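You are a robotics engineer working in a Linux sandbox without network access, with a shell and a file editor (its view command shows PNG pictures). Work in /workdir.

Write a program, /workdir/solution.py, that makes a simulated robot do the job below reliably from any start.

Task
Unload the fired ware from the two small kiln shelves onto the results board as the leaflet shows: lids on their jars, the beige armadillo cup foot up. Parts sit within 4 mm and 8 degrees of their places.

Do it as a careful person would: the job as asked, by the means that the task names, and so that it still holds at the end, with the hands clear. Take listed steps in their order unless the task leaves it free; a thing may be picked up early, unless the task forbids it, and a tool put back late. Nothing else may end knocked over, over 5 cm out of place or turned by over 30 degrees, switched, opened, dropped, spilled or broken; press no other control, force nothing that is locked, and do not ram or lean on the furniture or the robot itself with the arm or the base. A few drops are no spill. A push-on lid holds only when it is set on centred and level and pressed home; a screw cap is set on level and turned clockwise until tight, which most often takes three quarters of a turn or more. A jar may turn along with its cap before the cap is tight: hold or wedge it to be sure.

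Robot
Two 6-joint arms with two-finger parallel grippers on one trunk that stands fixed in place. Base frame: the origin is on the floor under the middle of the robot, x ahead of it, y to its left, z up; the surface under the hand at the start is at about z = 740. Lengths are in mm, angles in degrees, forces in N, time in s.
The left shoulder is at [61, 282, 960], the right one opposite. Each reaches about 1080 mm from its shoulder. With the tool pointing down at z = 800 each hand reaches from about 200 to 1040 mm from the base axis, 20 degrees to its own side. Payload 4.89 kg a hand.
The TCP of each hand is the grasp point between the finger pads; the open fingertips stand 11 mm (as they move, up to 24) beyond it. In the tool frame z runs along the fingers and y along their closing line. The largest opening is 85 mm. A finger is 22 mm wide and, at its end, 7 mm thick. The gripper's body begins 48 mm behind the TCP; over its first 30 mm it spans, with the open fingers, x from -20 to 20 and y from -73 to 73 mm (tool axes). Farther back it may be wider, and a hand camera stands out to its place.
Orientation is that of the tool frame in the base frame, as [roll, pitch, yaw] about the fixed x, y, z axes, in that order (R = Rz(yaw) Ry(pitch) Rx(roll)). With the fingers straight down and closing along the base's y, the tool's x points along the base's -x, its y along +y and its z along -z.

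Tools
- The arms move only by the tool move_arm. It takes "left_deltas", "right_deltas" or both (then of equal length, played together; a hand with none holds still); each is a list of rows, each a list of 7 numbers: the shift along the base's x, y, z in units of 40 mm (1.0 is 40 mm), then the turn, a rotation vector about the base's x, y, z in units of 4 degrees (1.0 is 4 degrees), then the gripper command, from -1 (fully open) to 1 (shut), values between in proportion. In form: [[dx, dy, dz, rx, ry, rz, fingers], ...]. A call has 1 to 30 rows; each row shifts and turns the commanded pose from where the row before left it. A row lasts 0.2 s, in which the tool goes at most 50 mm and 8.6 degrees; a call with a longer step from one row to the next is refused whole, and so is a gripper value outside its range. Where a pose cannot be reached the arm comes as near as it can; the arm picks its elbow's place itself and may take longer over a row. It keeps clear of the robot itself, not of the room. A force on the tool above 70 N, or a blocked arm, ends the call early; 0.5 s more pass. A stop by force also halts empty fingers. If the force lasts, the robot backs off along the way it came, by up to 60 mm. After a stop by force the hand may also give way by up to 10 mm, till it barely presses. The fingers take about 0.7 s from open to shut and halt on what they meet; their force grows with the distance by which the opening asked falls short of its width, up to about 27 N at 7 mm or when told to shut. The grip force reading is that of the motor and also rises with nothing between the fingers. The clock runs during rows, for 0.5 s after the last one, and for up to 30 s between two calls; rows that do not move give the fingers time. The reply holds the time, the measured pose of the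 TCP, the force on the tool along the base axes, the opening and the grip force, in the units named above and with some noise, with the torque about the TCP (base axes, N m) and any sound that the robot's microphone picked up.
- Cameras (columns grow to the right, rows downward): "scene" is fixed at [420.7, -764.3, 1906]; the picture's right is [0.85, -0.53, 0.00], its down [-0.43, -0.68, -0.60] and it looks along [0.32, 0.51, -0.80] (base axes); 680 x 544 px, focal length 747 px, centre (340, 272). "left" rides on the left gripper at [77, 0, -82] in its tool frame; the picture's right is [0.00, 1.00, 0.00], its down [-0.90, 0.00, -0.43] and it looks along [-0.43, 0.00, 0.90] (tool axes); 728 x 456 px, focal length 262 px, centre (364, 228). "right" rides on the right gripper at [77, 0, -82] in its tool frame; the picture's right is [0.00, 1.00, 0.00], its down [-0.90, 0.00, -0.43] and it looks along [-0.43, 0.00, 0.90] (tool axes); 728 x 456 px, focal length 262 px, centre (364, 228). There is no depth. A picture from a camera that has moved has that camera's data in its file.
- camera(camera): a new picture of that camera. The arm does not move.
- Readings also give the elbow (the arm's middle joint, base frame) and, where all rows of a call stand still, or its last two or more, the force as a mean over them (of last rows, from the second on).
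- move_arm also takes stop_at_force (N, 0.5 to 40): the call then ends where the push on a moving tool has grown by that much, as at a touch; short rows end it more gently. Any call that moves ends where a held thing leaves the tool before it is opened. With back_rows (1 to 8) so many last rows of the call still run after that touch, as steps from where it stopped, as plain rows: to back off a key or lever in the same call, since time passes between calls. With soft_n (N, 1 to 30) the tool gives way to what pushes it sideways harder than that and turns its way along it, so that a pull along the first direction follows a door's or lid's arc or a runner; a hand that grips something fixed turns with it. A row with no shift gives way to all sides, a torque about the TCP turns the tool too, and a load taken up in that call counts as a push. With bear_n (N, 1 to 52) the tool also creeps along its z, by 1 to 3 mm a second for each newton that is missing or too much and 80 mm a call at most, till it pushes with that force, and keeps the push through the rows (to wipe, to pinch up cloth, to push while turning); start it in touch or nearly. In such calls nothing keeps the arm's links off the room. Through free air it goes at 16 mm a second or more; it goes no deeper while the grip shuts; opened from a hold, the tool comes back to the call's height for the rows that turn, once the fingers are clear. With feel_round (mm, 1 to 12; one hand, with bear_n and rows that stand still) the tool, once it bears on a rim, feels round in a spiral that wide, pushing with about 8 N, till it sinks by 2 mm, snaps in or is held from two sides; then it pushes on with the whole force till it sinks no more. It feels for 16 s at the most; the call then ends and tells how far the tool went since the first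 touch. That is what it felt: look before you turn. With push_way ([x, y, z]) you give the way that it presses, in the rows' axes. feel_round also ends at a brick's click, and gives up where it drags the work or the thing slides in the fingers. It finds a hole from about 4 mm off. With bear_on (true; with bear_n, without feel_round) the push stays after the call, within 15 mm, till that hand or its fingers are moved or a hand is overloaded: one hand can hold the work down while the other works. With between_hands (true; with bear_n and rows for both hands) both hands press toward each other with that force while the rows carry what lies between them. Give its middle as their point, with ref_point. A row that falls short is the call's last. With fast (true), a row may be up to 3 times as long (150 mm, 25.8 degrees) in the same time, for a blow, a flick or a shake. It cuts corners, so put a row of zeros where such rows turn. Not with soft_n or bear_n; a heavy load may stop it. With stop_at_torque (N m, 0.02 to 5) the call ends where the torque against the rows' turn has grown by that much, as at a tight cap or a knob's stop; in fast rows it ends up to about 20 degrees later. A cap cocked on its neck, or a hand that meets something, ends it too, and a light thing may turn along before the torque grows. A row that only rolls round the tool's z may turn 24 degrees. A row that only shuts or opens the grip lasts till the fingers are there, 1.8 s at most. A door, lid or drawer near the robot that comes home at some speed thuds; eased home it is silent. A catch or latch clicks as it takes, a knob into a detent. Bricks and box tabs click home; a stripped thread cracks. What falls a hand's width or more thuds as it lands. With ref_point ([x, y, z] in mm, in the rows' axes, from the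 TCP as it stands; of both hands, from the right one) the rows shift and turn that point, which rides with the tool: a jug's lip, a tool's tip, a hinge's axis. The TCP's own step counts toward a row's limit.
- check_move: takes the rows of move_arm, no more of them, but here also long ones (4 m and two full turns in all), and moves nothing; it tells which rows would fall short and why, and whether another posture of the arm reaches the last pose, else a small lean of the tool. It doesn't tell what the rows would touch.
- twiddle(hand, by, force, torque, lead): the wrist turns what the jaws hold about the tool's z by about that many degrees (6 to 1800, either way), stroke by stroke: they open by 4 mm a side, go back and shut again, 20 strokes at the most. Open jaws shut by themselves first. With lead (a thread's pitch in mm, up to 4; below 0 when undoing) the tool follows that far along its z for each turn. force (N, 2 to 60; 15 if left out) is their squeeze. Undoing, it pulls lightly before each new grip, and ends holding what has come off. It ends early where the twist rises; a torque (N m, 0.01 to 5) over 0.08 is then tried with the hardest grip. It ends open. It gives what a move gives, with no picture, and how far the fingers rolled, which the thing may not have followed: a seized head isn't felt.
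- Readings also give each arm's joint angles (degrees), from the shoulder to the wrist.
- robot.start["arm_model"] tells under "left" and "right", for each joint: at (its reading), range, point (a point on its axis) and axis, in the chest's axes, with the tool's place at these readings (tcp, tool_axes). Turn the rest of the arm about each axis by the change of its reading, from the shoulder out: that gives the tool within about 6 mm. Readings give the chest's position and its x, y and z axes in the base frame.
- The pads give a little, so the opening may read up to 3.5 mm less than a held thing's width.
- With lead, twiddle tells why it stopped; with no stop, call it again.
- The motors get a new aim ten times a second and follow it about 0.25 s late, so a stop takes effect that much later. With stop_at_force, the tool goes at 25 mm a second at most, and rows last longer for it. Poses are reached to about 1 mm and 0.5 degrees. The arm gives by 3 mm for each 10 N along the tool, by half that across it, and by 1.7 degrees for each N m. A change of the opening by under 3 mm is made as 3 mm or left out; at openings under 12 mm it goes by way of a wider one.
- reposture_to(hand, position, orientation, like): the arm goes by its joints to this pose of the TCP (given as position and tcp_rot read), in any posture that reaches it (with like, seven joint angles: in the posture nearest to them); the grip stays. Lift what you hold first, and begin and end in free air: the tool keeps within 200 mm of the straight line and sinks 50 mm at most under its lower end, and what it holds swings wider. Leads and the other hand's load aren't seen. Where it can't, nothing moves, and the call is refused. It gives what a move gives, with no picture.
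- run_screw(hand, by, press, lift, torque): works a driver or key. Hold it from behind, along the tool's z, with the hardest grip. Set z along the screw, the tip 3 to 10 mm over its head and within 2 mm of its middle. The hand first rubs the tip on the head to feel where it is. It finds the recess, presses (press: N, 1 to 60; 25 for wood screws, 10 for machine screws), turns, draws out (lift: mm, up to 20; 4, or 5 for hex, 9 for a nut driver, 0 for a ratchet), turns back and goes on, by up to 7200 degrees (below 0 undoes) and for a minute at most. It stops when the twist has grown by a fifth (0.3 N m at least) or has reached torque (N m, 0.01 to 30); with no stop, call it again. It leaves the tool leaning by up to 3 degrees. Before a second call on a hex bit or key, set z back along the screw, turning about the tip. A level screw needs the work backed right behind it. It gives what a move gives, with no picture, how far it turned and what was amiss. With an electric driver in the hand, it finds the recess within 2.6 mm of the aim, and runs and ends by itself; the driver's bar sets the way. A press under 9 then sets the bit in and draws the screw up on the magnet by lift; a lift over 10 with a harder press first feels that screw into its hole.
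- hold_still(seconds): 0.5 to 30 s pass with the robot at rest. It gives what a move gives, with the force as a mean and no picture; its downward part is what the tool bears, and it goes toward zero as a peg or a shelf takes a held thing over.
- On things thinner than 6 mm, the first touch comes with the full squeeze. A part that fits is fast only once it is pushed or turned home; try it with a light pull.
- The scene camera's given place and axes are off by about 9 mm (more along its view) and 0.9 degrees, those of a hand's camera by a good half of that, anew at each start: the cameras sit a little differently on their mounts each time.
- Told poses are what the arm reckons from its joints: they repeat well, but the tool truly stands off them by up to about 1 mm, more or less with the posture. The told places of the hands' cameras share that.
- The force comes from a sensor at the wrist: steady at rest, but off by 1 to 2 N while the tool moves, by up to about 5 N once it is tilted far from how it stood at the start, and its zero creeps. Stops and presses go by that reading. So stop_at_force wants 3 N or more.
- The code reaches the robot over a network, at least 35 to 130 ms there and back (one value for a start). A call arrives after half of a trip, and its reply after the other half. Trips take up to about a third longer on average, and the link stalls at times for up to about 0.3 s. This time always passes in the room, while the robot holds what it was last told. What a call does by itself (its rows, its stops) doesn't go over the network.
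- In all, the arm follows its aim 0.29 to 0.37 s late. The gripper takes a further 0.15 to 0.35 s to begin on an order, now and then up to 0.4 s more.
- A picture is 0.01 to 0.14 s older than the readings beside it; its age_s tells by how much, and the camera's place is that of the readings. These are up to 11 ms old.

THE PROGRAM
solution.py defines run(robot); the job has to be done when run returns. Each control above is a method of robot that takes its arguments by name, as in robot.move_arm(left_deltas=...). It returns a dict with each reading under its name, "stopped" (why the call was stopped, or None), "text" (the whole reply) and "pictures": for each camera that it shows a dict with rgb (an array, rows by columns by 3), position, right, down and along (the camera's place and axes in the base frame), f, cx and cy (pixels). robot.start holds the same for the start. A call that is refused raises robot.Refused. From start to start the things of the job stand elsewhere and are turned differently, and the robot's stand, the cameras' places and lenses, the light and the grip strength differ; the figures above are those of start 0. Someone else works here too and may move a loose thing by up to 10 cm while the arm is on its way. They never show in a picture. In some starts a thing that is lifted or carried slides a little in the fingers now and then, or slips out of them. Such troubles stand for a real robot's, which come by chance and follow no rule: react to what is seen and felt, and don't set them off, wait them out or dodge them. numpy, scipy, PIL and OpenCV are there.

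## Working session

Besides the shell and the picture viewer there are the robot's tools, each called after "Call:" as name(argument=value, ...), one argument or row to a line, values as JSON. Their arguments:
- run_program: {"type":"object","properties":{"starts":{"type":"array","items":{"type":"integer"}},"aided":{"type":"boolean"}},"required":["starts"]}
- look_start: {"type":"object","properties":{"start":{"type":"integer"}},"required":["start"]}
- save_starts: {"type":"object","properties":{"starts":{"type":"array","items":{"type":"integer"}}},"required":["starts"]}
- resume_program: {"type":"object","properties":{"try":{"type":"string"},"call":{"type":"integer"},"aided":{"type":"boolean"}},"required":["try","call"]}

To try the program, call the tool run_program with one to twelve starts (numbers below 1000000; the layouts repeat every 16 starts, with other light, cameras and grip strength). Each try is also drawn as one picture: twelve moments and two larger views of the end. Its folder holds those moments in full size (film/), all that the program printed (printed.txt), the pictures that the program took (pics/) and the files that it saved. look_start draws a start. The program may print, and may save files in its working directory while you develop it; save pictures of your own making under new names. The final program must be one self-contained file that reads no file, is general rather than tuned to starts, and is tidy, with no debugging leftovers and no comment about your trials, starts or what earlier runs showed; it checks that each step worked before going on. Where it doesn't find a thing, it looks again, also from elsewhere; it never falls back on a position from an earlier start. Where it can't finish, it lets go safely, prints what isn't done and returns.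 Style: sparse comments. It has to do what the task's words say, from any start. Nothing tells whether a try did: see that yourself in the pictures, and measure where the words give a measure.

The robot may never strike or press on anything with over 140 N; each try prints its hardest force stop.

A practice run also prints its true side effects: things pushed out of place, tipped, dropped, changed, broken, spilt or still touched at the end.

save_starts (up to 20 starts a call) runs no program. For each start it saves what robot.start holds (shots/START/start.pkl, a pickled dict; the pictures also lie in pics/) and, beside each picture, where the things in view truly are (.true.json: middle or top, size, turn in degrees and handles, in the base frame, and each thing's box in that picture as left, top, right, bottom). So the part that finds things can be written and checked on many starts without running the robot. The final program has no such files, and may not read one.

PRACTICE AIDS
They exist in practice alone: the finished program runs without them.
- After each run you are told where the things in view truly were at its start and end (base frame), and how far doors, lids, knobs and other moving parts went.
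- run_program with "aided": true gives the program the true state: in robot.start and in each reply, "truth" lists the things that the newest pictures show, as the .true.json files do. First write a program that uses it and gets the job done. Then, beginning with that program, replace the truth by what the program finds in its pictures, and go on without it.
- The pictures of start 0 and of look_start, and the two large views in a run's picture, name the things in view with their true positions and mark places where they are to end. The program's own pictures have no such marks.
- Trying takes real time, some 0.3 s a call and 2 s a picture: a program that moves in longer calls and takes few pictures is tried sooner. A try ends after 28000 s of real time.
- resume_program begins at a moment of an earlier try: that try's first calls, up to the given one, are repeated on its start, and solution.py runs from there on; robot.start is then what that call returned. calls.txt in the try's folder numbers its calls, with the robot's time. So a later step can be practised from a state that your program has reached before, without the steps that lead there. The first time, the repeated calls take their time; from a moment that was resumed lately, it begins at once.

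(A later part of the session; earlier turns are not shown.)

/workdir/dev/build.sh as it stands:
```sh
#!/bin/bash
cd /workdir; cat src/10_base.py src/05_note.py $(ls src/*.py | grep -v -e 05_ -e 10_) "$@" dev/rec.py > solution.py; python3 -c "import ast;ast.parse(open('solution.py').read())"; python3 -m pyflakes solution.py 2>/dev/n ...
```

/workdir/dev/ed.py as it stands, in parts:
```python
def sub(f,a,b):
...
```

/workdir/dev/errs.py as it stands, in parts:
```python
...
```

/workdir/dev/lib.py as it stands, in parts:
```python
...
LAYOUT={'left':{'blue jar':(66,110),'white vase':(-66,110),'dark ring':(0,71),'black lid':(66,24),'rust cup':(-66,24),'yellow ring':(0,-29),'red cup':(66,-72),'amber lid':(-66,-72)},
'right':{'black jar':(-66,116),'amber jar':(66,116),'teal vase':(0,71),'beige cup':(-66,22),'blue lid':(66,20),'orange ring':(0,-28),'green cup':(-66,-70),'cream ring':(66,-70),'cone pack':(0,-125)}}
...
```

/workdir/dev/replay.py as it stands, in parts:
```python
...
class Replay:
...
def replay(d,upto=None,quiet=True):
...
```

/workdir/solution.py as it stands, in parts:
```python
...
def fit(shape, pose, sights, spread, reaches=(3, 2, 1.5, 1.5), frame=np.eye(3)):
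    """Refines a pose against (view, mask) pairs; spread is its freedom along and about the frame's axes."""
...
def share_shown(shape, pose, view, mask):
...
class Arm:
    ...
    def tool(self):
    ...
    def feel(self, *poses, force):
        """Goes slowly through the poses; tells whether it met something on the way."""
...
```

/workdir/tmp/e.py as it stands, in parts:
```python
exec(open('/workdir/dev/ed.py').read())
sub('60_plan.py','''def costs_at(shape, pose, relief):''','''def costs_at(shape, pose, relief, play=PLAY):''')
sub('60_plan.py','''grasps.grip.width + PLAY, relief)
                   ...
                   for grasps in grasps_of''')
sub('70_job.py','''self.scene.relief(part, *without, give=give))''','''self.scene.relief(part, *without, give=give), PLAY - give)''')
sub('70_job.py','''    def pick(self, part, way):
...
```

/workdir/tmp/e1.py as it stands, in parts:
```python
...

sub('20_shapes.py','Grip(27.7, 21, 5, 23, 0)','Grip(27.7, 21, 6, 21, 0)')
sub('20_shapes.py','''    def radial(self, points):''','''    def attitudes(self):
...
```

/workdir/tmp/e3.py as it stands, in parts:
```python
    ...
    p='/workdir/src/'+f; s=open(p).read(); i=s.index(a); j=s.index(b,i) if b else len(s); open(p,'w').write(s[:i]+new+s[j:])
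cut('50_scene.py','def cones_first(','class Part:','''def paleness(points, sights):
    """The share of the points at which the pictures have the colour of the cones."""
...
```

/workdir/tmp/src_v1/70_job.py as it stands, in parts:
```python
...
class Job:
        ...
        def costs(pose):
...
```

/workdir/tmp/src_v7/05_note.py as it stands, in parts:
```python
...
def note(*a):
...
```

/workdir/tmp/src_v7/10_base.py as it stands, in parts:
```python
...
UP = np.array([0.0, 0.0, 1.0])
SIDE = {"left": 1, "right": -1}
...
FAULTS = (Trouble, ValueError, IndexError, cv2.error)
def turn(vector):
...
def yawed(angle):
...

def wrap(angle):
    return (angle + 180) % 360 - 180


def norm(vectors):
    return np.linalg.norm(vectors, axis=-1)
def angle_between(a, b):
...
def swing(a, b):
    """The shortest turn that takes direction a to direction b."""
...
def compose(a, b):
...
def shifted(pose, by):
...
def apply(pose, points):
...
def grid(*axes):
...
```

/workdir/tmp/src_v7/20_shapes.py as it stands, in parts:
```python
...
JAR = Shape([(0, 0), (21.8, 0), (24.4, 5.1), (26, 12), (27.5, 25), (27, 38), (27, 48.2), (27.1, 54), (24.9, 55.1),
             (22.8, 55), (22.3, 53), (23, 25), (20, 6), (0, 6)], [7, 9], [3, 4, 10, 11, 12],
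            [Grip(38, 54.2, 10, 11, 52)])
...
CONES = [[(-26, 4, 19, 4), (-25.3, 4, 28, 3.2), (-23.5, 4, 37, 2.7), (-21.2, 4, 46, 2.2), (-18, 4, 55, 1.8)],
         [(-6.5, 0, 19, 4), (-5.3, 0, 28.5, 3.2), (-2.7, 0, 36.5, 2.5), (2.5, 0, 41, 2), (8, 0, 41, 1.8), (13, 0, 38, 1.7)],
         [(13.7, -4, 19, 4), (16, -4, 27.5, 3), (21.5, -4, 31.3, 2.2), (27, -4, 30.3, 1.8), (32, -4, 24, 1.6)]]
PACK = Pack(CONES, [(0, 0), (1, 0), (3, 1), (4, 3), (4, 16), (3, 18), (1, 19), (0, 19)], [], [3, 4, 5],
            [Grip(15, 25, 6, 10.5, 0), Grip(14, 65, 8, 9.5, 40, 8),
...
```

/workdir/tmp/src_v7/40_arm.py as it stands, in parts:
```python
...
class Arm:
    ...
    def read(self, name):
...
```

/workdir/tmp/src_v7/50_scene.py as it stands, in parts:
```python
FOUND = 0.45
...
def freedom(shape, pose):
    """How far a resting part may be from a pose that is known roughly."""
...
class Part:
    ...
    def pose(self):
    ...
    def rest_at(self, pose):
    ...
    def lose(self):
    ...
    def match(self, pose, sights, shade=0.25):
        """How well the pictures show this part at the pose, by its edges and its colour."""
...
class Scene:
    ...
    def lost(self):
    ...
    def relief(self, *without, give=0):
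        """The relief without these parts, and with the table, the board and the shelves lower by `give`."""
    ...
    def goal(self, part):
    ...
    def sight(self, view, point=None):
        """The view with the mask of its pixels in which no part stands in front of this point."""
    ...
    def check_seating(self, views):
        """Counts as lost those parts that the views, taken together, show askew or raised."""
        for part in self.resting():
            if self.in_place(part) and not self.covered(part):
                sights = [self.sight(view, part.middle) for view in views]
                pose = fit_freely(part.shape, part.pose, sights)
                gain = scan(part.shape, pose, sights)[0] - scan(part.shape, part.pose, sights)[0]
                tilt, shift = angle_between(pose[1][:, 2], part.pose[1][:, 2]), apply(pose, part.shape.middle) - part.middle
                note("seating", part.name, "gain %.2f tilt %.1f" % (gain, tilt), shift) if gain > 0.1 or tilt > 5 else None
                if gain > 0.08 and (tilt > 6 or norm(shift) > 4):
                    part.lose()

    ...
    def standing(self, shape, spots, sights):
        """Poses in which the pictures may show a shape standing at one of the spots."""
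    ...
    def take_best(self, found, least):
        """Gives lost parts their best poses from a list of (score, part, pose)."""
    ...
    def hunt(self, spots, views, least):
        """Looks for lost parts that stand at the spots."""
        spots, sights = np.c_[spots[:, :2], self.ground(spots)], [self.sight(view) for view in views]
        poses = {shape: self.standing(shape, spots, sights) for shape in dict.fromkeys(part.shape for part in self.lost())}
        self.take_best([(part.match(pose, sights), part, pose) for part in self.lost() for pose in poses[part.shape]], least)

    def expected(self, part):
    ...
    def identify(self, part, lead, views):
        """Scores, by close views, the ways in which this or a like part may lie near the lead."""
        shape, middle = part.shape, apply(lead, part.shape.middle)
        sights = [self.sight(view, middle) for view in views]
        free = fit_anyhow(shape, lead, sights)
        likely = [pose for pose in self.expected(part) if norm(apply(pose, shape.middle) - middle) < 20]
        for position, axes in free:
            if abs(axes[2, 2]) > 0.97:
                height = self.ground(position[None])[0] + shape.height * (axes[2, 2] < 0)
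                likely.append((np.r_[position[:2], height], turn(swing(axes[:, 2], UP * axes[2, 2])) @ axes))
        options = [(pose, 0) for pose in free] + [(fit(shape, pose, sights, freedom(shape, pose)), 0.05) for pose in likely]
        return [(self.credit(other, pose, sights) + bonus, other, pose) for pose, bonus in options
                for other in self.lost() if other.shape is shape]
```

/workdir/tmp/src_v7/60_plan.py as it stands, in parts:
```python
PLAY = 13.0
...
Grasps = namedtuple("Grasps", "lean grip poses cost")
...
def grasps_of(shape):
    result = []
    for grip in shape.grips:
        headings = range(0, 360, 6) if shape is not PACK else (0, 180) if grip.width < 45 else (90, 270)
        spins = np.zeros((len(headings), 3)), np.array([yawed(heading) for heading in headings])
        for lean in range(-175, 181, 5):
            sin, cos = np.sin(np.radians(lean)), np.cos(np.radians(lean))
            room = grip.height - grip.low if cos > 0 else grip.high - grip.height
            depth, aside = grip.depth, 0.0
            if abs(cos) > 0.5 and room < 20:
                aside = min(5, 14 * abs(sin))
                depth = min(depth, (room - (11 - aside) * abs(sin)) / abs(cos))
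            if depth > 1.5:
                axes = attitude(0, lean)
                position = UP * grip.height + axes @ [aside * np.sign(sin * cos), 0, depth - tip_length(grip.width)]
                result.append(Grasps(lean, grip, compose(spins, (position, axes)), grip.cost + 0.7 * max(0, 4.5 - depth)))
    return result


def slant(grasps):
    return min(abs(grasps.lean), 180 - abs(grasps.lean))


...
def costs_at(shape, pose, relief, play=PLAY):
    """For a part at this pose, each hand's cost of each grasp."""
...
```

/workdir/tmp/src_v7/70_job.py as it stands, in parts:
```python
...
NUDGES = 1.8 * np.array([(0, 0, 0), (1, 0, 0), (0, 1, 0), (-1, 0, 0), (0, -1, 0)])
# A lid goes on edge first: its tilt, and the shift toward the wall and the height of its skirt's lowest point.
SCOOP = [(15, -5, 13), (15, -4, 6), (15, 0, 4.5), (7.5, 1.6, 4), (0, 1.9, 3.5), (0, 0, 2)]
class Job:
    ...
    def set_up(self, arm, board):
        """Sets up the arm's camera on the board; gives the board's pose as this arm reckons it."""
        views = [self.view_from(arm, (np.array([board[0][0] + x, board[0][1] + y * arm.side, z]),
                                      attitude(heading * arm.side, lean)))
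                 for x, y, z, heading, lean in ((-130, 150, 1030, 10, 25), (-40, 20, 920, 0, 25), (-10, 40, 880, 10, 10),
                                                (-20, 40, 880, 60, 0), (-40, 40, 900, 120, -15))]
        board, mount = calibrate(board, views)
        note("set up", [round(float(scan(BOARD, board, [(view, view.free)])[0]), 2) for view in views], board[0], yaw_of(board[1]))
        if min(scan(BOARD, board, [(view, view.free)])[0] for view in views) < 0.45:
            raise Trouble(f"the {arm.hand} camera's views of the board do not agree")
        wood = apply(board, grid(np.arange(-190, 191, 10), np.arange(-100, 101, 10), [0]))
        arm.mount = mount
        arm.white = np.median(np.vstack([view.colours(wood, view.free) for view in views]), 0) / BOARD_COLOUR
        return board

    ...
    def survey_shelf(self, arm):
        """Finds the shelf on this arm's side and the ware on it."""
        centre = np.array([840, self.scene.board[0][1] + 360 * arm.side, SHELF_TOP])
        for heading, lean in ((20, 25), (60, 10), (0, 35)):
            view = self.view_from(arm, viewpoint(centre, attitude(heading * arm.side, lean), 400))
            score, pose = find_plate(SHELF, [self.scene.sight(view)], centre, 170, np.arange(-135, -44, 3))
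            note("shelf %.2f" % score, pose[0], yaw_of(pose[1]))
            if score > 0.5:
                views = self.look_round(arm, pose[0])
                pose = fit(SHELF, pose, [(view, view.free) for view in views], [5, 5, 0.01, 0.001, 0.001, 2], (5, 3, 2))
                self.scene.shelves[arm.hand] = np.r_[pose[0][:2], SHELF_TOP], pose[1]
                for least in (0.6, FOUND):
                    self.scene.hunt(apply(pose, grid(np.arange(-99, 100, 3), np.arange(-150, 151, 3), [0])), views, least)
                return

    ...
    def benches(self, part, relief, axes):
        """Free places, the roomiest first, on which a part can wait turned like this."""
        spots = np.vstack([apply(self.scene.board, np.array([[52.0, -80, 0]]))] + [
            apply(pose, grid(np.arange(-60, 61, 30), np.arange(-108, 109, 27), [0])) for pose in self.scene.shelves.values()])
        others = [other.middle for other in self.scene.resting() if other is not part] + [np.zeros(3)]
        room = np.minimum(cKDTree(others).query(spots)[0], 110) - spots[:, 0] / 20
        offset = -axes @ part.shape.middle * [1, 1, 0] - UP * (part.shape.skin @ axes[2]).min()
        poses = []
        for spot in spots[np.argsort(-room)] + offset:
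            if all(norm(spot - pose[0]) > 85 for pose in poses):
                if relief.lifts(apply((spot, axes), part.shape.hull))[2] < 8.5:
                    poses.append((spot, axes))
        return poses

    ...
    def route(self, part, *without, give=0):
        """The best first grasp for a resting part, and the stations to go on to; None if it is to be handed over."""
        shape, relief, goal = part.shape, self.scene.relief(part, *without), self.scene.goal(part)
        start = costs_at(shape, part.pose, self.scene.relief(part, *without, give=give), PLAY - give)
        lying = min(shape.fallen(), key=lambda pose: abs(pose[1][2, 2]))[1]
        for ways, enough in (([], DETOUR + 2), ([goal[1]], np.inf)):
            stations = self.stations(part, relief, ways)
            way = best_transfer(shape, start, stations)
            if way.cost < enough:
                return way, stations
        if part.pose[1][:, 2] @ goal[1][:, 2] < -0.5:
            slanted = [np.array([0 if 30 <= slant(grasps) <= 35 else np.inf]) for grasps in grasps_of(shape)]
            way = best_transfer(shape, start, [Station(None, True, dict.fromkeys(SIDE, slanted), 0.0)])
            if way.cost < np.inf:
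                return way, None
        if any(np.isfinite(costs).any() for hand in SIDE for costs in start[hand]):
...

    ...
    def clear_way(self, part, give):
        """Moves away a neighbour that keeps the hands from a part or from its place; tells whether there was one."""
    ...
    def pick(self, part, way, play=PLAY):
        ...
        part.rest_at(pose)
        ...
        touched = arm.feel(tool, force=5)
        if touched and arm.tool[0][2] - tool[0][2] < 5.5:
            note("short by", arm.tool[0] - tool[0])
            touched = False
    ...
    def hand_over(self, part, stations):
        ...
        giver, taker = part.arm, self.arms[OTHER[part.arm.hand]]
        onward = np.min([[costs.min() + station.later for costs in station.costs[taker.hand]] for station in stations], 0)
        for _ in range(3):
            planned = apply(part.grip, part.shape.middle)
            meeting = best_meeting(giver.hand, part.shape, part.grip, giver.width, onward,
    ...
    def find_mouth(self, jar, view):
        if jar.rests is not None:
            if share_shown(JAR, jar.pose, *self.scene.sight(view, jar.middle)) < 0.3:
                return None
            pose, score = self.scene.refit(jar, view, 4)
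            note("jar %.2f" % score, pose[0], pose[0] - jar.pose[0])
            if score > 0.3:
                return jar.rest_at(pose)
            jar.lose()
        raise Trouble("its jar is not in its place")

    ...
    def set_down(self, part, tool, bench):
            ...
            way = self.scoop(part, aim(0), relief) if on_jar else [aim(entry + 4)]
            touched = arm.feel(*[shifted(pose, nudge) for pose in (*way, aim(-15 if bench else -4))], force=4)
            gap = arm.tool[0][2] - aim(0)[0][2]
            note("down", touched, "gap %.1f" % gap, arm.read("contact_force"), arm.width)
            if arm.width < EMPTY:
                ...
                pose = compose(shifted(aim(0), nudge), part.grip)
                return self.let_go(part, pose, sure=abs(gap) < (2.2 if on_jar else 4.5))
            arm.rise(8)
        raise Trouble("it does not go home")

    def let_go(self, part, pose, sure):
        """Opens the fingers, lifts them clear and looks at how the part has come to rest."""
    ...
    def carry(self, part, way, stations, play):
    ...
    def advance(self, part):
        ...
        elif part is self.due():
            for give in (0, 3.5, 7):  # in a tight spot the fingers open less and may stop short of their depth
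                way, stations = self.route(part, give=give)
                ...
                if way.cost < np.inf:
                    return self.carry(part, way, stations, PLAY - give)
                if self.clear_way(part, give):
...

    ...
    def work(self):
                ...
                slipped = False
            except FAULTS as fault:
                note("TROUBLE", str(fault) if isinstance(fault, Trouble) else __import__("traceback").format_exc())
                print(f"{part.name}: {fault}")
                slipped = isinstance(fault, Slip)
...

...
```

View /workdir/tmp/m.png

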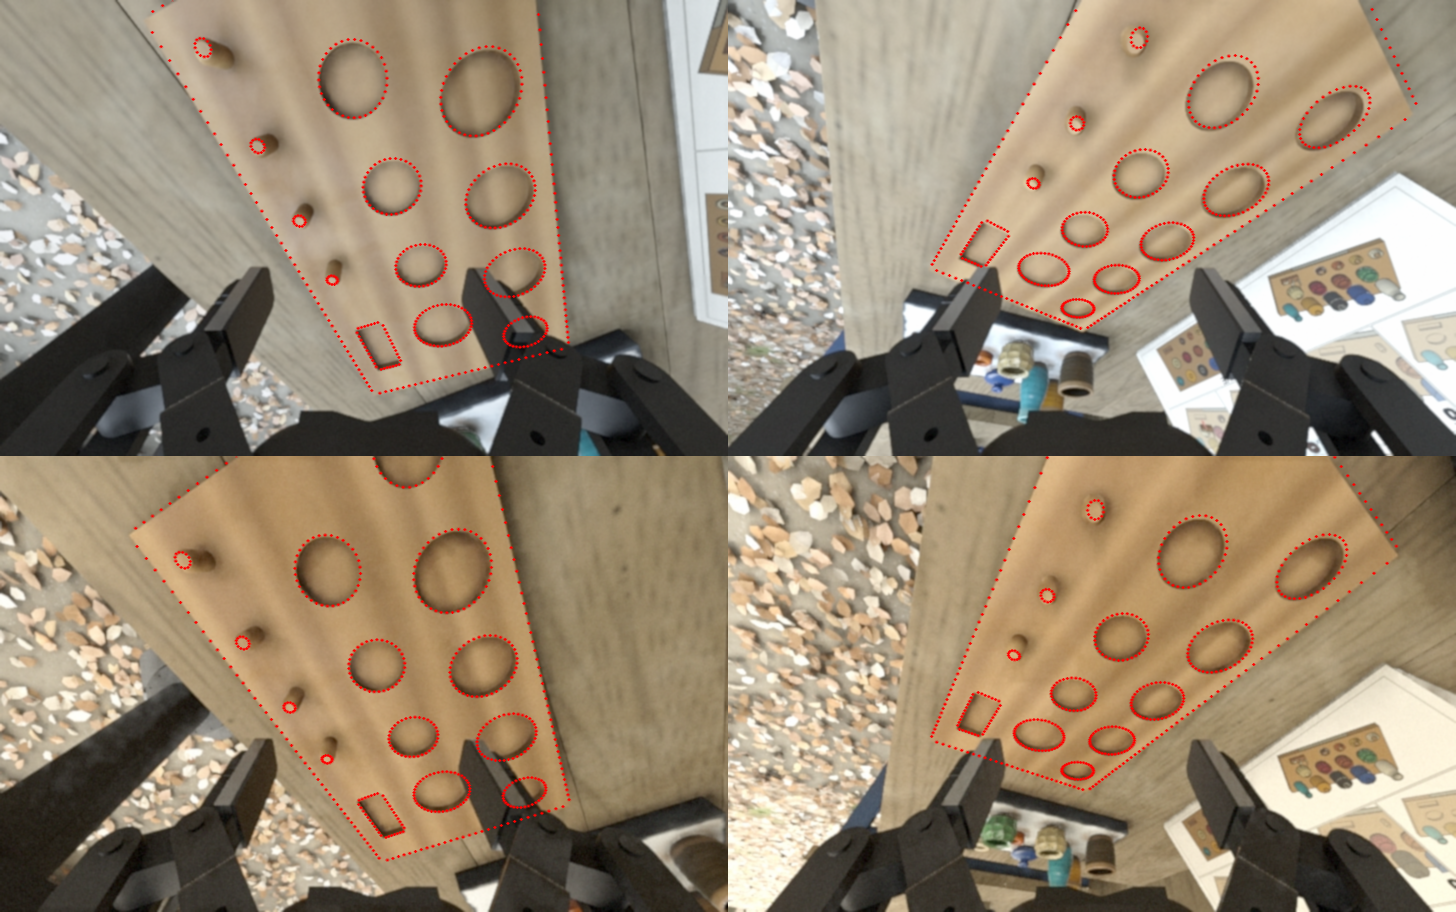

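```bash
cd /workdir; export OMP_NUM_THREADS=1; cat > tmp/t.py <<'E'
exec(open('/workdir/dev/replay.py').read())
R=Replay('019_start54'); job=Job(R); S=job.scene
S.board=np.array([840.6,72.9,762.]),yawed(-90.1); S.leaflet=np.array([1031.7,-95.6,742.4]),yawed(-78.1)
S.shelves={'left':(np.array([817.8,430.4,765]),yawed(-83.8)),'right':(np.array([790.9,-311.2,765]),yawed(-87.3))}
for h in LAYOUT:
    for n,(u,v) in LAYOUT[h].items(): S.parts[n].rest_at((apply(S.shelves[h],np.array([u,v,0.])),S.shelves[h][1]))
p=S.parts['blue jar']; p.rest_at(S.goal(p))
p=S.parts['black jar']
for ax,mid in (([-.92,-.4,0],[845.1,-161.7,767.5]),([-1,0,0],[845.1,-161.7,767.5]),([1,0,0],[845.1,-170,767.5]),([.7,.7,0],[845.1,-166,767.5]),([0,1,0],[845.1,-166,767.5])):
    A=turn(swing(UP,np.array(ax,float))); p.rest_at((np.array(mid)-A@JAR.middle,A))
    for give in (0,3.5,7,10.5):
        start=costs_at(JAR,p.pose,S.relief(p,give=give),max(6,PLAY-give))
        print(ax,give,{h:[g.lean for g,c in zip(grasps_of(JAR),start[h]) if np.isfinite(c).any()] for h in SIDE}.values().__iter__().__next__()[:0],sum(np.isfinite(c).sum() for h in SIDE for c in start[h]))
E
python3 tmp/t.py
```

```text
[-0.92, -0.4, 0] 0 [] 0
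[-0.92, -0.4, 0] 3.5 [] 0
[-0.92, -0.4, 0] 7 [] 0
[-0.92, -0.4, 0] 10.5 [] 31
[-1, 0, 0] 0 [] 0
[-1, 0, 0] 3.5 [] 0
[-1, 0, 0] 7 [] 0
[-1, 0, 0] 10.5 [] 4
[1, 0, 0] 0 [] 0
[1, 0, 0] 3.5 [] 0
[1, 0, 0] 7 [] 5
[1, 0, 0] 10.5 [] 16
[0.7, 0.7, 0] 0 [] 0
[0.7, 0.7, 0] 3.5 [] 19
[0.7, 0.7, 0] 7 [] 49
[0.7, 0.7, 0] 10.5 [] 74
[0, 1, 0] 0 [] 195
[0, 1, 0] 3.5 [] 236
[0, 1, 0] 7 [] 286
[0, 1, 0] 10.5 [] 328
```

```bash
cd /workdir; python3 - <<'E'
exec(open('dev/ed.py').read())
# last-resort shallow grasp
sub('70_job.py','for give in (0, 3.5, 7):  # in a tight spot the fingers open less and may stop short of their depth','for give in (0, 3.5, 7, 10.5):  # in a tight spot the fingers may stop short of their depth')
sub('70_job.py','return self.carry(part, way, stations, PLAY - give)','return self.carry(part, way, stations, play_with(give))')
sub('70_job.py','self.scene.relief(part, *without, give=give), PLAY - give)','self.scene.relief(part, *without, give=give), play_with(give))')
sub('70_job.py','''        if touched and arm.tool[0][2] - tool[0][2] < 5.5:
''','''        if touched and arm.tool[0][2] - tool[0][2] < max(5.5, way.grip.depth - 1.5):
''')
sub('60_plan.py','''def slant(grasps):
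''','''def play_with(give):
    """How much wider than the part the fingers open: less in a tight spot."""
    return max(6.0, PLAY - give)


def slant(grasps):
''')
# tidying
sub('10_base.py','''def wrap(angle):
    return (angle + 180) % 360 - 180


''','')
sub('20_shapes.py','''         [(-6.5, 0, 19, 4), (-5.3, 0, 28.5, 3.2), (-2.7, 0, 36.5, 2.5), (2.5, 0, 41, 2), (8, 0, 41, 1.8), (13, 0, 38, 1.7)],
''','''         [(-6.5, 0, 19, 4), (-5.3, 0, 28.5, 3.2), (-2.7, 0, 36.5, 2.5), (2.5, 0, 41, 2), (8, 0, 41, 1.8),
          (13, 0, 38, 1.7)],
''')
sub('50_scene.py','''                tilt, shift = angle_between(pose[1][:, 2], part.pose[1][:, 2]), apply(pose, part.shape.middle) - part.middle
''','''                tilt = angle_between(pose[1][:, 2], part.pose[1][:, 2])
                shift = apply(pose, part.shape.middle) - part.middle
''')
sub('50_scene.py','''        poses = {shape: self.standing(shape, spots, sights) for shape in dict.fromkeys(part.shape for part in self.lost())}
        self.take_best([(part.match(pose, sights), part, pose) for part in self.lost() for pose in poses[part.shape]], least)
''','''        shapes = dict.fromkeys(part.shape for part in self.lost())
        poses = {shape: self.standing(shape, spots, sights) for shape in shapes}
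        found = [(part.match(pose, sights), part, pose) for part in self.lost() for pose in poses[part.shape]]
        self.take_best(found, least)
''')
sub('50_scene.py','''        options = [(pose, 0) for pose in free] + [(fit(shape, pose, sights, freedom(shape, pose)), 0.05) for pose in likely]
''','''        options = [(pose, 0) for pose in free]
        options += [(fit(shape, pose, sights, freedom(shape, pose)), 0.05) for pose in likely]
''')
sub('60_plan.py','''                result.append(Grasps(lean, grip, compose(spins, (position, axes)), grip.cost + 0.7 * max(0, 4.5 - depth)))
''','''                cost = grip.cost + 0.7 * max(0, 4.5 - depth)
                result.append(Grasps(lean, grip, compose(spins, (position, axes)), cost))
''')
sub('70_job.py','''                 for x, y, z, heading, lean in ((-130, 150, 1030, 10, 25), (-40, 20, 920, 0, 25), (-10, 40, 880, 10, 10),
                                                (-20, 40, 880, 60, 0), (-40, 40, 900, 120, -15))]
''','''                 for x, y, z, heading, lean in SET_UP_VIEWS]
''')
sub('70_job.py','''# A lid goes on edge first''','''# Views for setting up a camera: ahead of and beside the board's middle, height, heading and lean.
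SET_UP_VIEWS = [(-130, 150, 1030, 10, 25), (-40, 20, 920, 0, 25), (-10, 40, 880, 10, 10), (-20, 40, 880, 60, 0),
                (-40, 40, 900, 120, -15)]
# A lid goes on edge first''')
sub('70_job.py','''                for least in (0.6, FOUND):
                    self.scene.hunt(apply(pose, grid(np.arange(-99, 100, 3), np.arange(-150, 151, 3), [0])), views, least)
''','''                spots = apply(pose, grid(np.arange(-99, 100, 3), np.arange(-150, 151, 3), [0]))
                for least in (0.6, FOUND):
                    self.scene.hunt(spots, views, least)
''')
sub('70_job.py','''        spots = np.vstack([apply(self.scene.board, np.array([[52.0, -80, 0]]))] + [
            apply(pose, grid(np.arange(-60, 61, 30), np.arange(-108, 109, 27), [0])) for pose in self.scene.shelves.values()])
''','''        on_shelf = grid(np.arange(-60, 61, 30), np.arange(-108, 109, 27), [0])
        spots = np.vstack([apply(self.scene.board, np.array([[52.0, -80, 0]]))]
                          + [apply(pose, on_shelf) for pose in self.scene.shelves.values()])
''')
sub('70_job.py','''        onward = np.min([[costs.min() + station.later for costs in station.costs[taker.hand]] for station in stations], 0)
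''','''        onward = np.min([[costs.min() + station.later for costs in station.costs[taker.hand]]
                         for station in stations], 0)
''')
sub('70_job.py','''            touched = arm.feel(*[shifted(pose, nudge)''','''            arm.feel(*[shifted(pose, nudge)''')
sub('70_job.py','note("down", touched, "gap','note("down", "gap')
sub('70_job.py','''                return jar.rest_at(pose)
            jar.lose()''','''                jar.rest_at(pose)
                return
            jar.lose()''')
sub('70_job.py','''            if share_shown(JAR, jar.pose, *self.scene.sight(view, jar.middle)) < 0.3:
                return None
''','''            if share_shown(JAR, jar.pose, *self.scene.sight(view, jar.middle)) < 0.3:
                return
''')
sub('70_job.py','''                return self.let_go(part, pose, sure=abs(gap) < (2.2 if on_jar else 4.5))
''','''                self.let_go(part, pose, sure=abs(gap) < (2.2 if on_jar else 4.5))
                return
''')
sub('70_job.py','''                    return self.carry(part, way, stations, play_with(give))
                if self.clear_way(part, give):
                    return None
''','''                    self.carry(part, way, stations, play_with(give))
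                    return
                if self.clear_way(part, give):
                    return
''')
sub('70_job.py','''        except FAULTS as fault:
            note("TROUBLE", __import__("traceback").format_exc())
            print(f"Stopped: {fault}")''','''        except Exception as fault:
            note("TROUBLE", __import__("traceback").format_exc())
            print(f"Stopped: {fault}")''')
E
python3 dev/release.py; grep -n "#" solution.py | cut -c1-140
sed -i 's/^SEED, COUNT = .*/SEED, COUNT = 5, 2/' dev/test_drop.py; dev/build.sh dev/test_drop.py; rm -rf tmp/src_v8; cp -r src tmp/src_v8
```

```text
1700 lines
unused in module {'CELL', 'SIZE', 'MARGINS', 'CORNER'}
unused def run
unused in edges {'eye'}
unused in edges {'eye'}
94:# The pads meet a shape at this height and width, go up to `depth` past it and stay between `low` and `high`.
292:# In the leaflet's order: name, shape, tint (see View.tint) and place on the board (across, along, height).
801:        if self.shape is PACK and len(sights) > 1:  # but for the cones, its empty slot looks much like it
1041:# Tool poses in a part's frame that differ only by a turn about the part's axis.
1095:# A place to set a part down, with both hands' costs of each grasp there and the cost of going on from it.
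1167:# Views for setting up a camera: ahead of and beside the board's middle, height, heading and lean.
1170:# A lid goes on edge first: its tilt, and the shift toward the wall and the height of its skirt's lowest point.
1180:    # Moving about
1218:    # Finding things
1337:    # Choosing a way
1408:    # Picking and placing
1585:    # The job
1605:            for give in (0, 3.5, 7, 10.5):  # in a tight spot the fingers may stop short of their depth
1810 solution.py
```

Call:
run_program(
  starts=[54,60,61,62,63,64],
  aided=true,
)

```text
start 54: the program ran to its end; ended at 1140 s after 456 calls; force stops 0; side effects: none; picture: runs/020_start54/film.png
truly, at the start (base frame, mm): results board middle [840.0, 73.0, 763.0], turned -90.0 degrees; armadillo cup middle [713.0, -250.0, 787.0], turned -87.0 degrees; armadillo cup middle [824.0, 497.0, 787.0], turned -84.0 degrees; armadillo cup middle [748.0, 358.0, 787.0], turned -84.0 degrees; armadillo cup middle [802.0, -245.0, 787.0], turned -87.0 degrees; spice jar middle [937.0, 378.0, 792.0], turned -84.0 degrees; spice jar lid middle [809.0, -375.0, 781.0], turned -177.0 degrees; spice jar middle [902.0, -240.0, 792.0], turned -87.0 degrees; spice jar lid middle [843.0, 368.0, 781.0], turned -174.0 degrees; spice jar middle [909.0, -370.0, 792.0], turned -87.0 degrees; spice jar lid middle [735.0, 488.0, 781.0], turned -174.0 degrees; posy vase middle [924.0, 507.0, 806.0], turned -84.0 degrees; posy vase middle [856.0, -308.0, 806.0], turned -87.0 degrees; draw ring middle [719.0, -380.0, 772.0], turned -87.0 degrees; draw ring middle [786.0, 427.0, 772.0], turned -84.0 degrees; draw ring middle [761.0, -313.0, 772.0], turned -87.0 degrees
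truly, at the end (base frame, mm): results board middle [840.0, 73.0, 763.0], turned -90.0 degrees; armadillo cup middle [835.0, 192.0, 776.0], turned -63.0 degrees; armadillo cup middle [834.0, 112.0, 776.0], turned -108.0 degrees; armadillo cup middle [836.0, 32.0, 776.0], turned -90.0 degrees; armadillo cup middle [834.0, -47.0, 776.0], turned -3.0 degrees; spice jar middle [913.0, 154.0, 781.0], turned -96.0 degrees; spice jar lid middle [913.0, 154.0, 817.0], turned -69.0 degrees; spice jar middle [912.0, 73.0, 781.0], turned 70.0 degrees; spice jar lid middle [913.0, 73.0, 817.0], turned 156.0 degrees; spice jar middle [912.0, -6.0, 781.0], turned -4.0 degrees; spice jar lid middle [913.0, -6.0, 817.0], turned 135.0 degrees; posy vase middle [913.0, 233.0, 795.0], turned -105.0 degrees; posy vase middle [913.0, -87.0, 795.0], turned -51.0 degrees; draw ring middle [762.0, 239.0, 769.0], turned -33.0 degrees; draw ring middle [763.0, 180.0, 769.0], turned -81.0 degrees; draw ring middle [762.0, 123.0, 769.0], turned -90.0 degrees
DROPPED black jar [ 915. -117.  914.]
black jar: it has slipped
DROPPED blue lid [ 788. -194.  887.]
blue lid: it has slipped
All the ware is in its place.
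calls 456 real 1446

start 60: the program ran to its end; ended at 1085 s after 459 calls; force stops 0; side effects: none; picture: runs/020_start60/film.png
truly, at the start (base frame, mm): results board middle [859.0, -85.0, 763.0], turned -85.0 degrees; armadillo cup middle [782.0, -427.0, 787.0], turned -78.0 degrees; armadillo cup middle [831.0, 333.0, 787.0], turned -101.0 degrees; armadillo cup middle [717.0, 224.0, 787.0], turned -101.0 degrees; armadillo cup middle [870.0, -409.0, 787.0], turned -78.0 degrees; spice jar middle [903.0, 186.0, 792.0], turned -101.0 degrees; spice jar lid middle [897.0, -536.0, 781.0], turned -168.0 degrees; spice jar middle [968.0, -388.0, 792.0], turned -78.0 degrees; spice jar lid middle [810.0, 205.0, 781.0], turned 169.0 degrees; spice jar middle [995.0, -516.0, 792.0], turned -78.0 degrees; spice jar lid middle [743.0, 351.0, 781.0], turned 169.0 degrees; posy vase middle [929.0, 314.0, 806.0], turned -101.0 degrees; posy vase middle [933.0, -462.0, 806.0], turned -78.0 degrees; draw ring middle [809.0, -554.0, 772.0], turned -78.0 degrees; draw ring middle [774.0, 279.0, 772.0], turned -101.0 degrees; draw ring middle [840.0, -481.0, 772.0], turned -78.0 degrees
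truly, at the end (base frame, mm): results board middle [859.0, -85.0, 763.0], turned -85.0 degrees; armadillo cup middle [843.0, 35.0, 776.0], turned 6.0 degrees; armadillo cup middle [851.0, -45.0, 776.0], turned 45.0 degrees; armadillo cup middle [857.0, -128.0, 776.0], turned -134.0 degrees; armadillo cup middle [863.0, -205.0, 776.0], turned -152.0 degrees; spice jar middle [924.0, 1.0, 781.0], turned -123.0 degrees; spice jar lid middle [925.0, 0.0, 817.0], turned -81.0 degrees; spice jar middle [931.0, -78.0, 781.0], turned 27.0 degrees; spice jar lid middle [932.0, -79.0, 817.0], turned 131.0 degrees; spice jar middle [938.0, -159.0, 781.0], turned -77.0 degrees; spice jar lid middle [938.0, -159.0, 817.0], turned 171.0 degrees; posy vase middle [919.0, 81.0, 795.0], turned -132.0 degrees; posy vase middle [946.0, -239.0, 795.0], turned -136.0 degrees; draw ring middle [769.0, 74.0, 769.0], turned -50.0 degrees; draw ring middle [773.0, 16.0, 769.0], turned -85.0 degrees; draw ring middle [778.0, -42.0, 769.0], turned -65.0 degrees
DROPPED teal vase [ 944. -256.  919.]
teal vase: it has slipped
DROPPED rust cup [850. -27. 900.]
rust cup: it has slipped
All the ware is in its place.
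calls 459 real 1383

start 61: the program ran to its end; ended at 865 s after 384 calls; force stops 0; side effects: none; picture: runs/020_start61/film.png
truly, at the start (base frame, mm): results board middle [811.0, -12.0, 763.0], turned -100.0 degrees; armadillo cup middle [815.0, -315.0, 787.0], turned -96.0 degrees; armadillo cup middle [821.0, 438.0, 787.0], turned -85.0 degrees; armadillo cup middle [743.0, 301.0, 787.0], turned -85.0 degrees; armadillo cup middle [905.0, -325.0, 787.0], turned -96.0 degrees; spice jar middle [932.0, 318.0, 792.0], turned -85.0 degrees; spice jar lid middle [891.0, -454.0, 781.0], turned 174.0 degrees; spice jar middle [1004.0, -336.0, 792.0], turned -96.0 degrees; spice jar lid middle [837.0, 309.0, 781.0], turned -175.0 degrees; spice jar middle [990.0, -465.0, 792.0], turned -96.0 degrees; spice jar lid middle [731.0, 430.0, 781.0], turned -175.0 degrees; posy vase middle [920.0, 447.0, 806.0], turned -85.0 degrees; posy vase middle [947.0, -395.0, 806.0], turned -96.0 degrees; draw ring middle [801.0, -445.0, 772.0], turned -96.0 degrees; draw ring middle [782.0, 370.0, 772.0], turned -85.0 degrees; draw ring middle [853.0, -385.0, 772.0], turned -96.0 degrees
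truly, at the end (base frame, mm): results board middle [811.0, -12.0, 763.0], turned -100.0 degrees; armadillo cup middle [827.0, 108.0, 776.0], turned 79.0 degrees; armadillo cup middle [812.0, 29.0, 776.0], turned -109.0 degrees; armadillo cup middle [798.0, -50.0, 776.0], turned -98.0 degrees; armadillo cup middle [783.0, -128.0, 776.0], turned -15.0 degrees; spice jar middle [896.0, 54.0, 781.0], turned -118.0 degrees; spice jar lid middle [896.0, 54.0, 817.0], turned -154.0 degrees; spice jar middle [881.0, -24.0, 781.0], turned -112.0 degrees; spice jar lid middle [881.0, -25.0, 817.0], turned 147.0 degrees; spice jar middle [867.0, -103.0, 781.0], turned -119.0 degrees; spice jar lid middle [868.0, -104.0, 817.0], turned 139.0 degrees; posy vase middle [912.0, 133.0, 795.0], turned -104.0 degrees; posy vase middle [854.0, -181.0, 795.0], turned -78.0 degrees; draw ring middle [764.0, 165.0, 769.0], turned -50.0 degrees; draw ring middle [753.0, 108.0, 769.0], turned -86.0 degrees; draw ring middle [742.0, 51.0, 769.0], turned -106.0 degrees
DROPPED black jar [ 912. -102.  906.]
black jar: it has slipped
DROPPED teal vase [ 947. -394.  918.]
teal vase: it has slipped
All the ware is in its place.
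calls 384 real 1059

start 62: the program ran to its end; ended at 880 s after 383 calls; force stops 0; side effects: none; picture: runs/020_start62/film.png
truly, at the start (base frame, mm): results board middle [796.0, 2.0, 763.0], turned -91.0 degrees; armadillo cup middle [808.0, -346.0, 787.0], turned -71.0 degrees; armadillo cup middle [814.0, 399.0, 787.0], turned -88.0 degrees; armadillo cup middle [728.0, 266.0, 787.0], turned -88.0 degrees; armadillo cup middle [893.0, -318.0, 787.0], turned -71.0 degrees; spice jar middle [918.0, 273.0, 792.0], turned -88.0 degrees; spice jar lid middle [935.0, -441.0, 781.0], turned -161.0 degrees; spice jar middle [988.0, -286.0, 792.0], turned -71.0 degrees; spice jar lid middle [823.0, 270.0, 781.0], turned -178.0 degrees; spice jar middle [1030.0, -409.0, 792.0], turned -71.0 degrees; spice jar lid middle [724.0, 396.0, 781.0], turned -178.0 degrees; posy vase middle [914.0, 403.0, 806.0], turned -88.0 degrees; posy vase middle [962.0, -363.0, 806.0], turned -71.0 degrees; draw ring middle [850.0, -470.0, 772.0], turned -71.0 degrees; draw ring middle [771.0, 333.0, 772.0], turned -88.0 degrees; draw ring middle [872.0, -394.0, 772.0], turned -71.0 degrees
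truly, at the end (base frame, mm): results board middle [796.0, 2.0, 763.0], turned -91.0 degrees; armadillo cup middle [793.0, 122.0, 776.0], turned 79.0 degrees; armadillo cup middle [790.0, 43.0, 776.0], turned -101.0 degrees; armadillo cup middle [787.0, -35.0, 776.0], turned -100.0 degrees; armadillo cup middle [787.0, -117.0, 776.0], turned 133.0 degrees; spice jar middle [870.0, 81.0, 781.0], turned -107.0 degrees; spice jar lid middle [870.0, 81.0, 817.0], turned -84.0 degrees; spice jar middle [868.0, 1.0, 781.0], turned 56.0 degrees; spice jar lid middle [868.0, 2.0, 817.0], turned 154.0 degrees; spice jar middle [866.0, -78.0, 781.0], turned -145.0 degrees; spice jar lid middle [866.0, -78.0, 817.0], turned 136.0 degrees; posy vase middle [873.0, 162.0, 795.0], turned -107.0 degrees; posy vase middle [866.0, -159.0, 795.0], turned -56.0 degrees; draw ring middle [721.0, 168.0, 769.0], turned -45.0 degrees; draw ring middle [720.0, 112.0, 769.0], turned -80.0 degrees; draw ring middle [719.0, 53.0, 769.0], turned -70.0 degrees
blue jar: it is not where it was
DROPPED amber jar [866. -79. 910.]
amber jar: it has slipped
  [196 ['stopped in row 4 (right hand): the held thing left the tool; the commanded pose is now the measured one']]
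teal vase: it has slipped
DROPPED red cup [789. -38. 900.]
red cup: it has slipped
All the ware is in its place.
calls 383 real 1101

start 63: the program ran to its end; ended at 911 s after 377 calls; force stops 0; side effects: none; picture: runs/020_start63/film.png
truly, at the start (base frame, mm): results board middle [828.0, 42.0, 763.0], turned -90.0 degrees; armadillo cup middle [780.0, -249.0, 787.0], turned -82.0 degrees; armadillo cup middle [790.0, 460.0, 787.0], turned -94.0 degrees; armadillo cup middle [690.0, 337.0, 787.0], turned -94.0 degrees; armadillo cup middle [869.0, -236.0, 787.0], turned -82.0 degrees; spice jar middle [879.0, 322.0, 792.0], turned -94.0 degrees; spice jar lid middle [888.0, -364.0, 781.0], turned -172.0 degrees; spice jar middle [968.0, -221.0, 792.0], turned -82.0 degrees; spice jar lid middle [784.0, 330.0, 781.0], turned 176.0 degrees; spice jar middle [987.0, -350.0, 792.0], turned -82.0 degrees; spice jar lid middle [700.0, 467.0, 781.0], turned 176.0 degrees; posy vase middle [889.0, 452.0, 806.0], turned -94.0 degrees; posy vase middle [928.0, -293.0, 806.0], turned -82.0 degrees; draw ring middle [799.0, -377.0, 772.0], turned -82.0 degrees; draw ring middle [740.0, 399.0, 772.0], turned -94.0 degrees; draw ring middle [834.0, -307.0, 772.0], turned -82.0 degrees
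truly, at the end (base frame, mm): results board middle [828.0, 42.0, 763.0], turned -90.0 degrees; armadillo cup middle [823.0, 162.0, 776.0], turned 86.0 degrees; armadillo cup middle [821.0, 81.0, 776.0], turned -29.0 degrees; armadillo cup middle [822.0, 2.0, 776.0], turned -101.0 degrees; armadillo cup middle [822.0, -78.0, 776.0], turned -5.0 degrees; spice jar middle [901.0, 121.0, 781.0], turned -110.0 degrees; spice jar lid middle [901.0, 121.0, 817.0], turned -133.0 degrees; spice jar middle [900.0, 41.0, 781.0], turned 36.0 degrees; spice jar lid middle [901.0, 40.0, 817.0], turned 142.0 degrees; spice jar middle [899.0, -39.0, 781.0], turned 14.0 degrees; spice jar lid middle [900.0, -39.0, 817.0], turned 124.0 degrees; posy vase middle [902.0, 202.0, 795.0], turned -110.0 degrees; posy vase middle [901.0, -119.0, 795.0], turned -76.0 degrees; draw ring middle [752.0, 207.0, 769.0], turned -39.0 degrees; draw ring middle [751.0, 149.0, 769.0], turned -92.0 degrees; draw ring middle [750.0, 91.0, 769.0], turned -85.0 degrees
DROPPED rust cup [791. 460. 900.]
rust cup: it has slipped
DROPPED cone pack [750. -84. 875.]
cone pack: it has slipped
All the ware is in its place.
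calls 377 real 1222

start 64: the program ran to its end; ended at 1482 s after 514 calls; force stops 0; side effects: none; picture: runs/020_start64/film.png
truly, at the start (base frame, mm): results board middle [867.0, -39.0, 763.0], turned -90.0 degrees; armadillo cup middle [802.0, -357.0, 787.0], turned -85.0 degrees; armadillo cup middle [876.0, 361.0, 787.0], turned -92.0 degrees; armadillo cup middle [782.0, 234.0, 787.0], turned -92.0 degrees; armadillo cup middle [892.0, -349.0, 787.0], turned -85.0 degrees; spice jar middle [971.0, 228.0, 792.0], turned -92.0 degrees; spice jar lid middle [904.0, -478.0, 781.0], turned -175.0 degrees; spice jar middle [992.0, -339.0, 792.0], turned -85.0 degrees; spice jar lid middle [876.0, 231.0, 781.0], turned 178.0 degrees; spice jar middle [1004.0, -469.0, 792.0], turned -85.0 degrees; spice jar lid middle [786.0, 364.0, 781.0], turned 178.0 degrees; posy vase middle [976.0, 357.0, 806.0], turned -92.0 degrees; posy vase middle [948.0, -409.0, 806.0], turned -85.0 degrees; draw ring middle [814.0, -486.0, 772.0], turned -85.0 degrees; draw ring middle [829.0, 298.0, 772.0], turned -92.0 degrees; draw ring middle [853.0, -417.0, 772.0], turned -85.0 degrees
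truly, at the end (base frame, mm): results board middle [867.0, -39.0, 763.0], turned -90.0 degrees; armadillo cup middle [860.0, 81.0, 776.0], turned -3.0 degrees; armadillo cup middle [860.0, 1.0, 776.0], turned -92.0 degrees; armadillo cup middle [861.0, -80.0, 776.0], turned 178.0 degrees; armadillo cup middle [861.0, -161.0, 776.0], turned -101.0 degrees; spice jar middle [938.0, 41.0, 781.0], turned -119.0 degrees; spice jar lid middle [937.0, 42.0, 817.0], turned -129.0 degrees; spice jar middle [1028.0, -182.0, 766.0], turned 112.0 degrees; spice jar lid middle [876.0, 231.0, 781.0], turned 178.0 degrees; spice jar middle [940.0, -119.0, 781.0], turned -66.0 degrees; spice jar lid middle [939.0, -119.0, 817.0], turned 122.0 degrees; posy vase middle [939.0, 122.0, 795.0], turned -113.0 degrees; posy vase middle [941.0, -200.0, 795.0], turned -66.0 degrees; draw ring middle [788.0, 126.0, 769.0], turned -34.0 degrees; draw ring middle [788.0, 67.0, 769.0], turned -116.0 degrees; draw ring middle [788.0, 9.0, 769.0], turned -84.0 degrees
DROPPED black jar [ 976. -209.  914.]
black jar: it has slipped
black jar: there is no room to grasp it
amber lid: it is not where it was
DROPPED beige cup [ 867. -256.  913.]
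beige cup: it has slipped
black jar: there is no room to grasp it
black jar: there is no room to grasp it
Not done: black jar, black lid
calls 514 real 1827
```

```bash
cd /workdir; export OMP_NUM_THREADS=1; python3 dev/errs.py $(ls runs | grep ^020) | tail -6; for s in 60 62; do grep -vE "^  \[[0-9]+ pic" runs/020_start$s/notes.txt | awk '/===== red cup/{f=1} /===== beige cup/{f=0} f' | cut -c1-120 | sed -E 's/([0-9]\.[0-9])[0-9]{6,}/\1/g'; grep -E "^seating|^set up" runs/020_start$s/notes.txt | cut -c1-100; done; grep -E "give|short" runs/020_start54/notes.txt | head
```

```text
020_start54 1.4 0.0 1.0 1.4 1.0 1.4 1.0 1.0 1.4 1.0 2.2 0.0 1.0 1.0 1.0  -   - 
020_start60 0.2 0.8 0.7 1.6 1.3 0.7 2.2 1.6 1.1 1.6 2.7 0.5 2.5 1.6 1.4  -   - 
020_start61 0.3 1.0 1.1 0.3 1.0 0.7 2.3 1.1 1.3 0.6 0.4 1.7 1.5 1.1 1.4  -   - 
020_start62 0.7 0.3 1.4 0.7 1.3 1.4 2.6 0.8 0.9 1.1 3.7 1.3 0.4 1.7 0.7  -   - 
020_start63 1.4 1.0 1.4 1.4 2.2 1.0 2.0 1.4 1.0 1.4 0.0 0.0 2.0 1.0 0.0  -   - 
020_start64 1.0  -  1.0 2.2  -  0.0 1.0 2.2 1.0 1.0 1.0 2.0 1.0 1.4 1.4  -   - 
===== red cup 683.7
way red cup right 1.9 1 
weak green cup 0.20 shown 0.73
pick red cup 0.77 [717.7 224.  765. ] [-0.3  0.2 -0. ]
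width False 56.1 [-1.2  0.3  1.5]
landing red cup goal 1.5
grip 0.45 [ 0.4 -0.3 -1.3] [-0.6  1.2 -0.2]
board 0.77 shown 0.28 [0.4 0.1 0. ]
grip 0.40 [-0.5 -0.1  0.2] [-0.4 -0.  -0.1]
board 0.71 shown 0.23 [ 0.2 -0.3  0. ]
down gap 1.4 [-0.6 -0.3  1.7] 55.4
board 0.71 shown 0.26 [-0.4  0.5  0. ]
placed red cup 0.60 [-0.4 -2.  -2.3] tilt 1.0
===== green cup 715.9
SEARCH green cup [842.6  33.7 754. ]
leads [('0.75', [841.0, 37.0, 778.0]), ('0.71', [841.0, 36.0, 776.0]), ('0.64', [841.0, 36.0, 779.0]), ('0.64', [841.0, 
inspect [841.1  36.5 778.3]
   hunt green cup 0.63 [841.2  36.6 778.1] [ 0.  -0.7  0.7]
way green cup right 5.2 10 
pick green cup 0.76 [840.3  53.  761.8] [-0.2  1.2 -0.2]
width False 56.8 [-0.4  0.7  1.6]
landing green cup goal 2.6
grip 0.53 [0. 0. 0.] [0. 0. 0.]
board 0.64 shown 0.29 [-0.3  0.   0. ]
grip 0.55 [0. 0. 0.] [0. 0. 0.]
board 0.66 shown 0.27 [0.1 0.  0. ]
down gap -0.9 [-0.3 -0.7  2.3] 56.8
board 0.67 shown 0.27 [-0.1 -0.2  0. ]
placed green cup 0.62 [-1.3  0.6 -1.5] tilt 1.1
set up [0.81, 0.86, 0.86, 0.79, 0.82] [860.  -85.1 762. ] -85.28679155420245
set up [0.86, 0.9, 0.89, 0.85, 0.87] [859.1 -84.9 762. ] -85.21533851521878
seating dark ring gain 0.02 tilt 5.8 [-0.3 -0.2  0.1]
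seating cone pack gain 0.01 tilt 5.1 [ 0.4 -0.9  0.4]
===== red cup 564.6
way red cup left 2.0 1 
pick red cup 0.81 [727.2 265.5 765. ] [-0.2 -0.  -0. ]
width False 57.6 [0.  0.2 2.7]
landing red cup goal 3.5
  [255 TEXT ['heard: thud']]
DROPPED red cup [789.  -38.  899.6]
TROUBLE it has slipped
===== red cup 584.0
after slip 0.0 [790.7 -36.9 913.3]
===== red cup 587.1
SEARCH red cup [789.  -38.1 877.4]
   hunt red cup 0.64 [786.  -34.8 784.1] [-0.  0.  1.]
leads [('0.84', [787.0, -36.0, 773.0]), ('0.76', [787.0, -36.0, 773.0]), ('0.74', [787.0, -36.0, 774.0]), ('0.74', [787.
inspect [787.1 -35.7 773.3]
   hunt red cup 0.69 [788.4 -36.1 776.1] [-0.  0.  1.]
set up [0.83, 0.86, 0.87, 0.84, 0.84] [795.5   2.  762. ] -91.01340203527134
set up [0.82, 0.86, 0.84, 0.8, 0.8] [795.2   1.8 762. ] -91.32929524071197
seating teal vase gain 0.12 tilt 0.5 [ 0.6 -0.8  1.5]
```

```bash
cd /workdir; python3 dev/release.py; grep -nE "note|pickle|open\(|truth|DROP|traceback" solution.py; cp solution.py tmp/release_v8.py; tail -32 solution.py
```

```text
1700 lines
unused in module {'CORNER', 'MARGINS', 'CELL', 'SIZE'}
unused def run
unused in edges {'eye'}
unused in edges {'eye'}

    def do(self):
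        self.survey()
        for _ in range(3):
            for part in self.undone():
                part.tries, part.missing, part.waits_for = 0, False, None
            if self.undone():
                self.work()
                self.review()

    def withdraw(self, arm):
        """Lowers what the hand still holds onto a bench, lets go, and takes the hand clear."""
        for part in self.scene.held():
            if part.arm is arm:
                tool = self.best_station(part, self.lay_bys(part))[0]
                self.travel(arm, shifted(tool, 45 * UP))
                arm.feel(shifted(tool, -15 * UP), force=4)
                arm.set_fingers(arm.width + PLAY)
                part.lose()
                arm.rise(55)
        self.park(arm)


def run(robot):
    job = Job(robot)
    for step in (job.do, *(partial(job.withdraw, arm) for arm in job.arms.values())):
        try:
            step()
        except Exception as fault:
            print(f"Stopped: {fault}")
    undone = [part.name for part in job.undone()]
    print("Not done: " + ", ".join(undone) if undone else "All the ware is in its place.")
```

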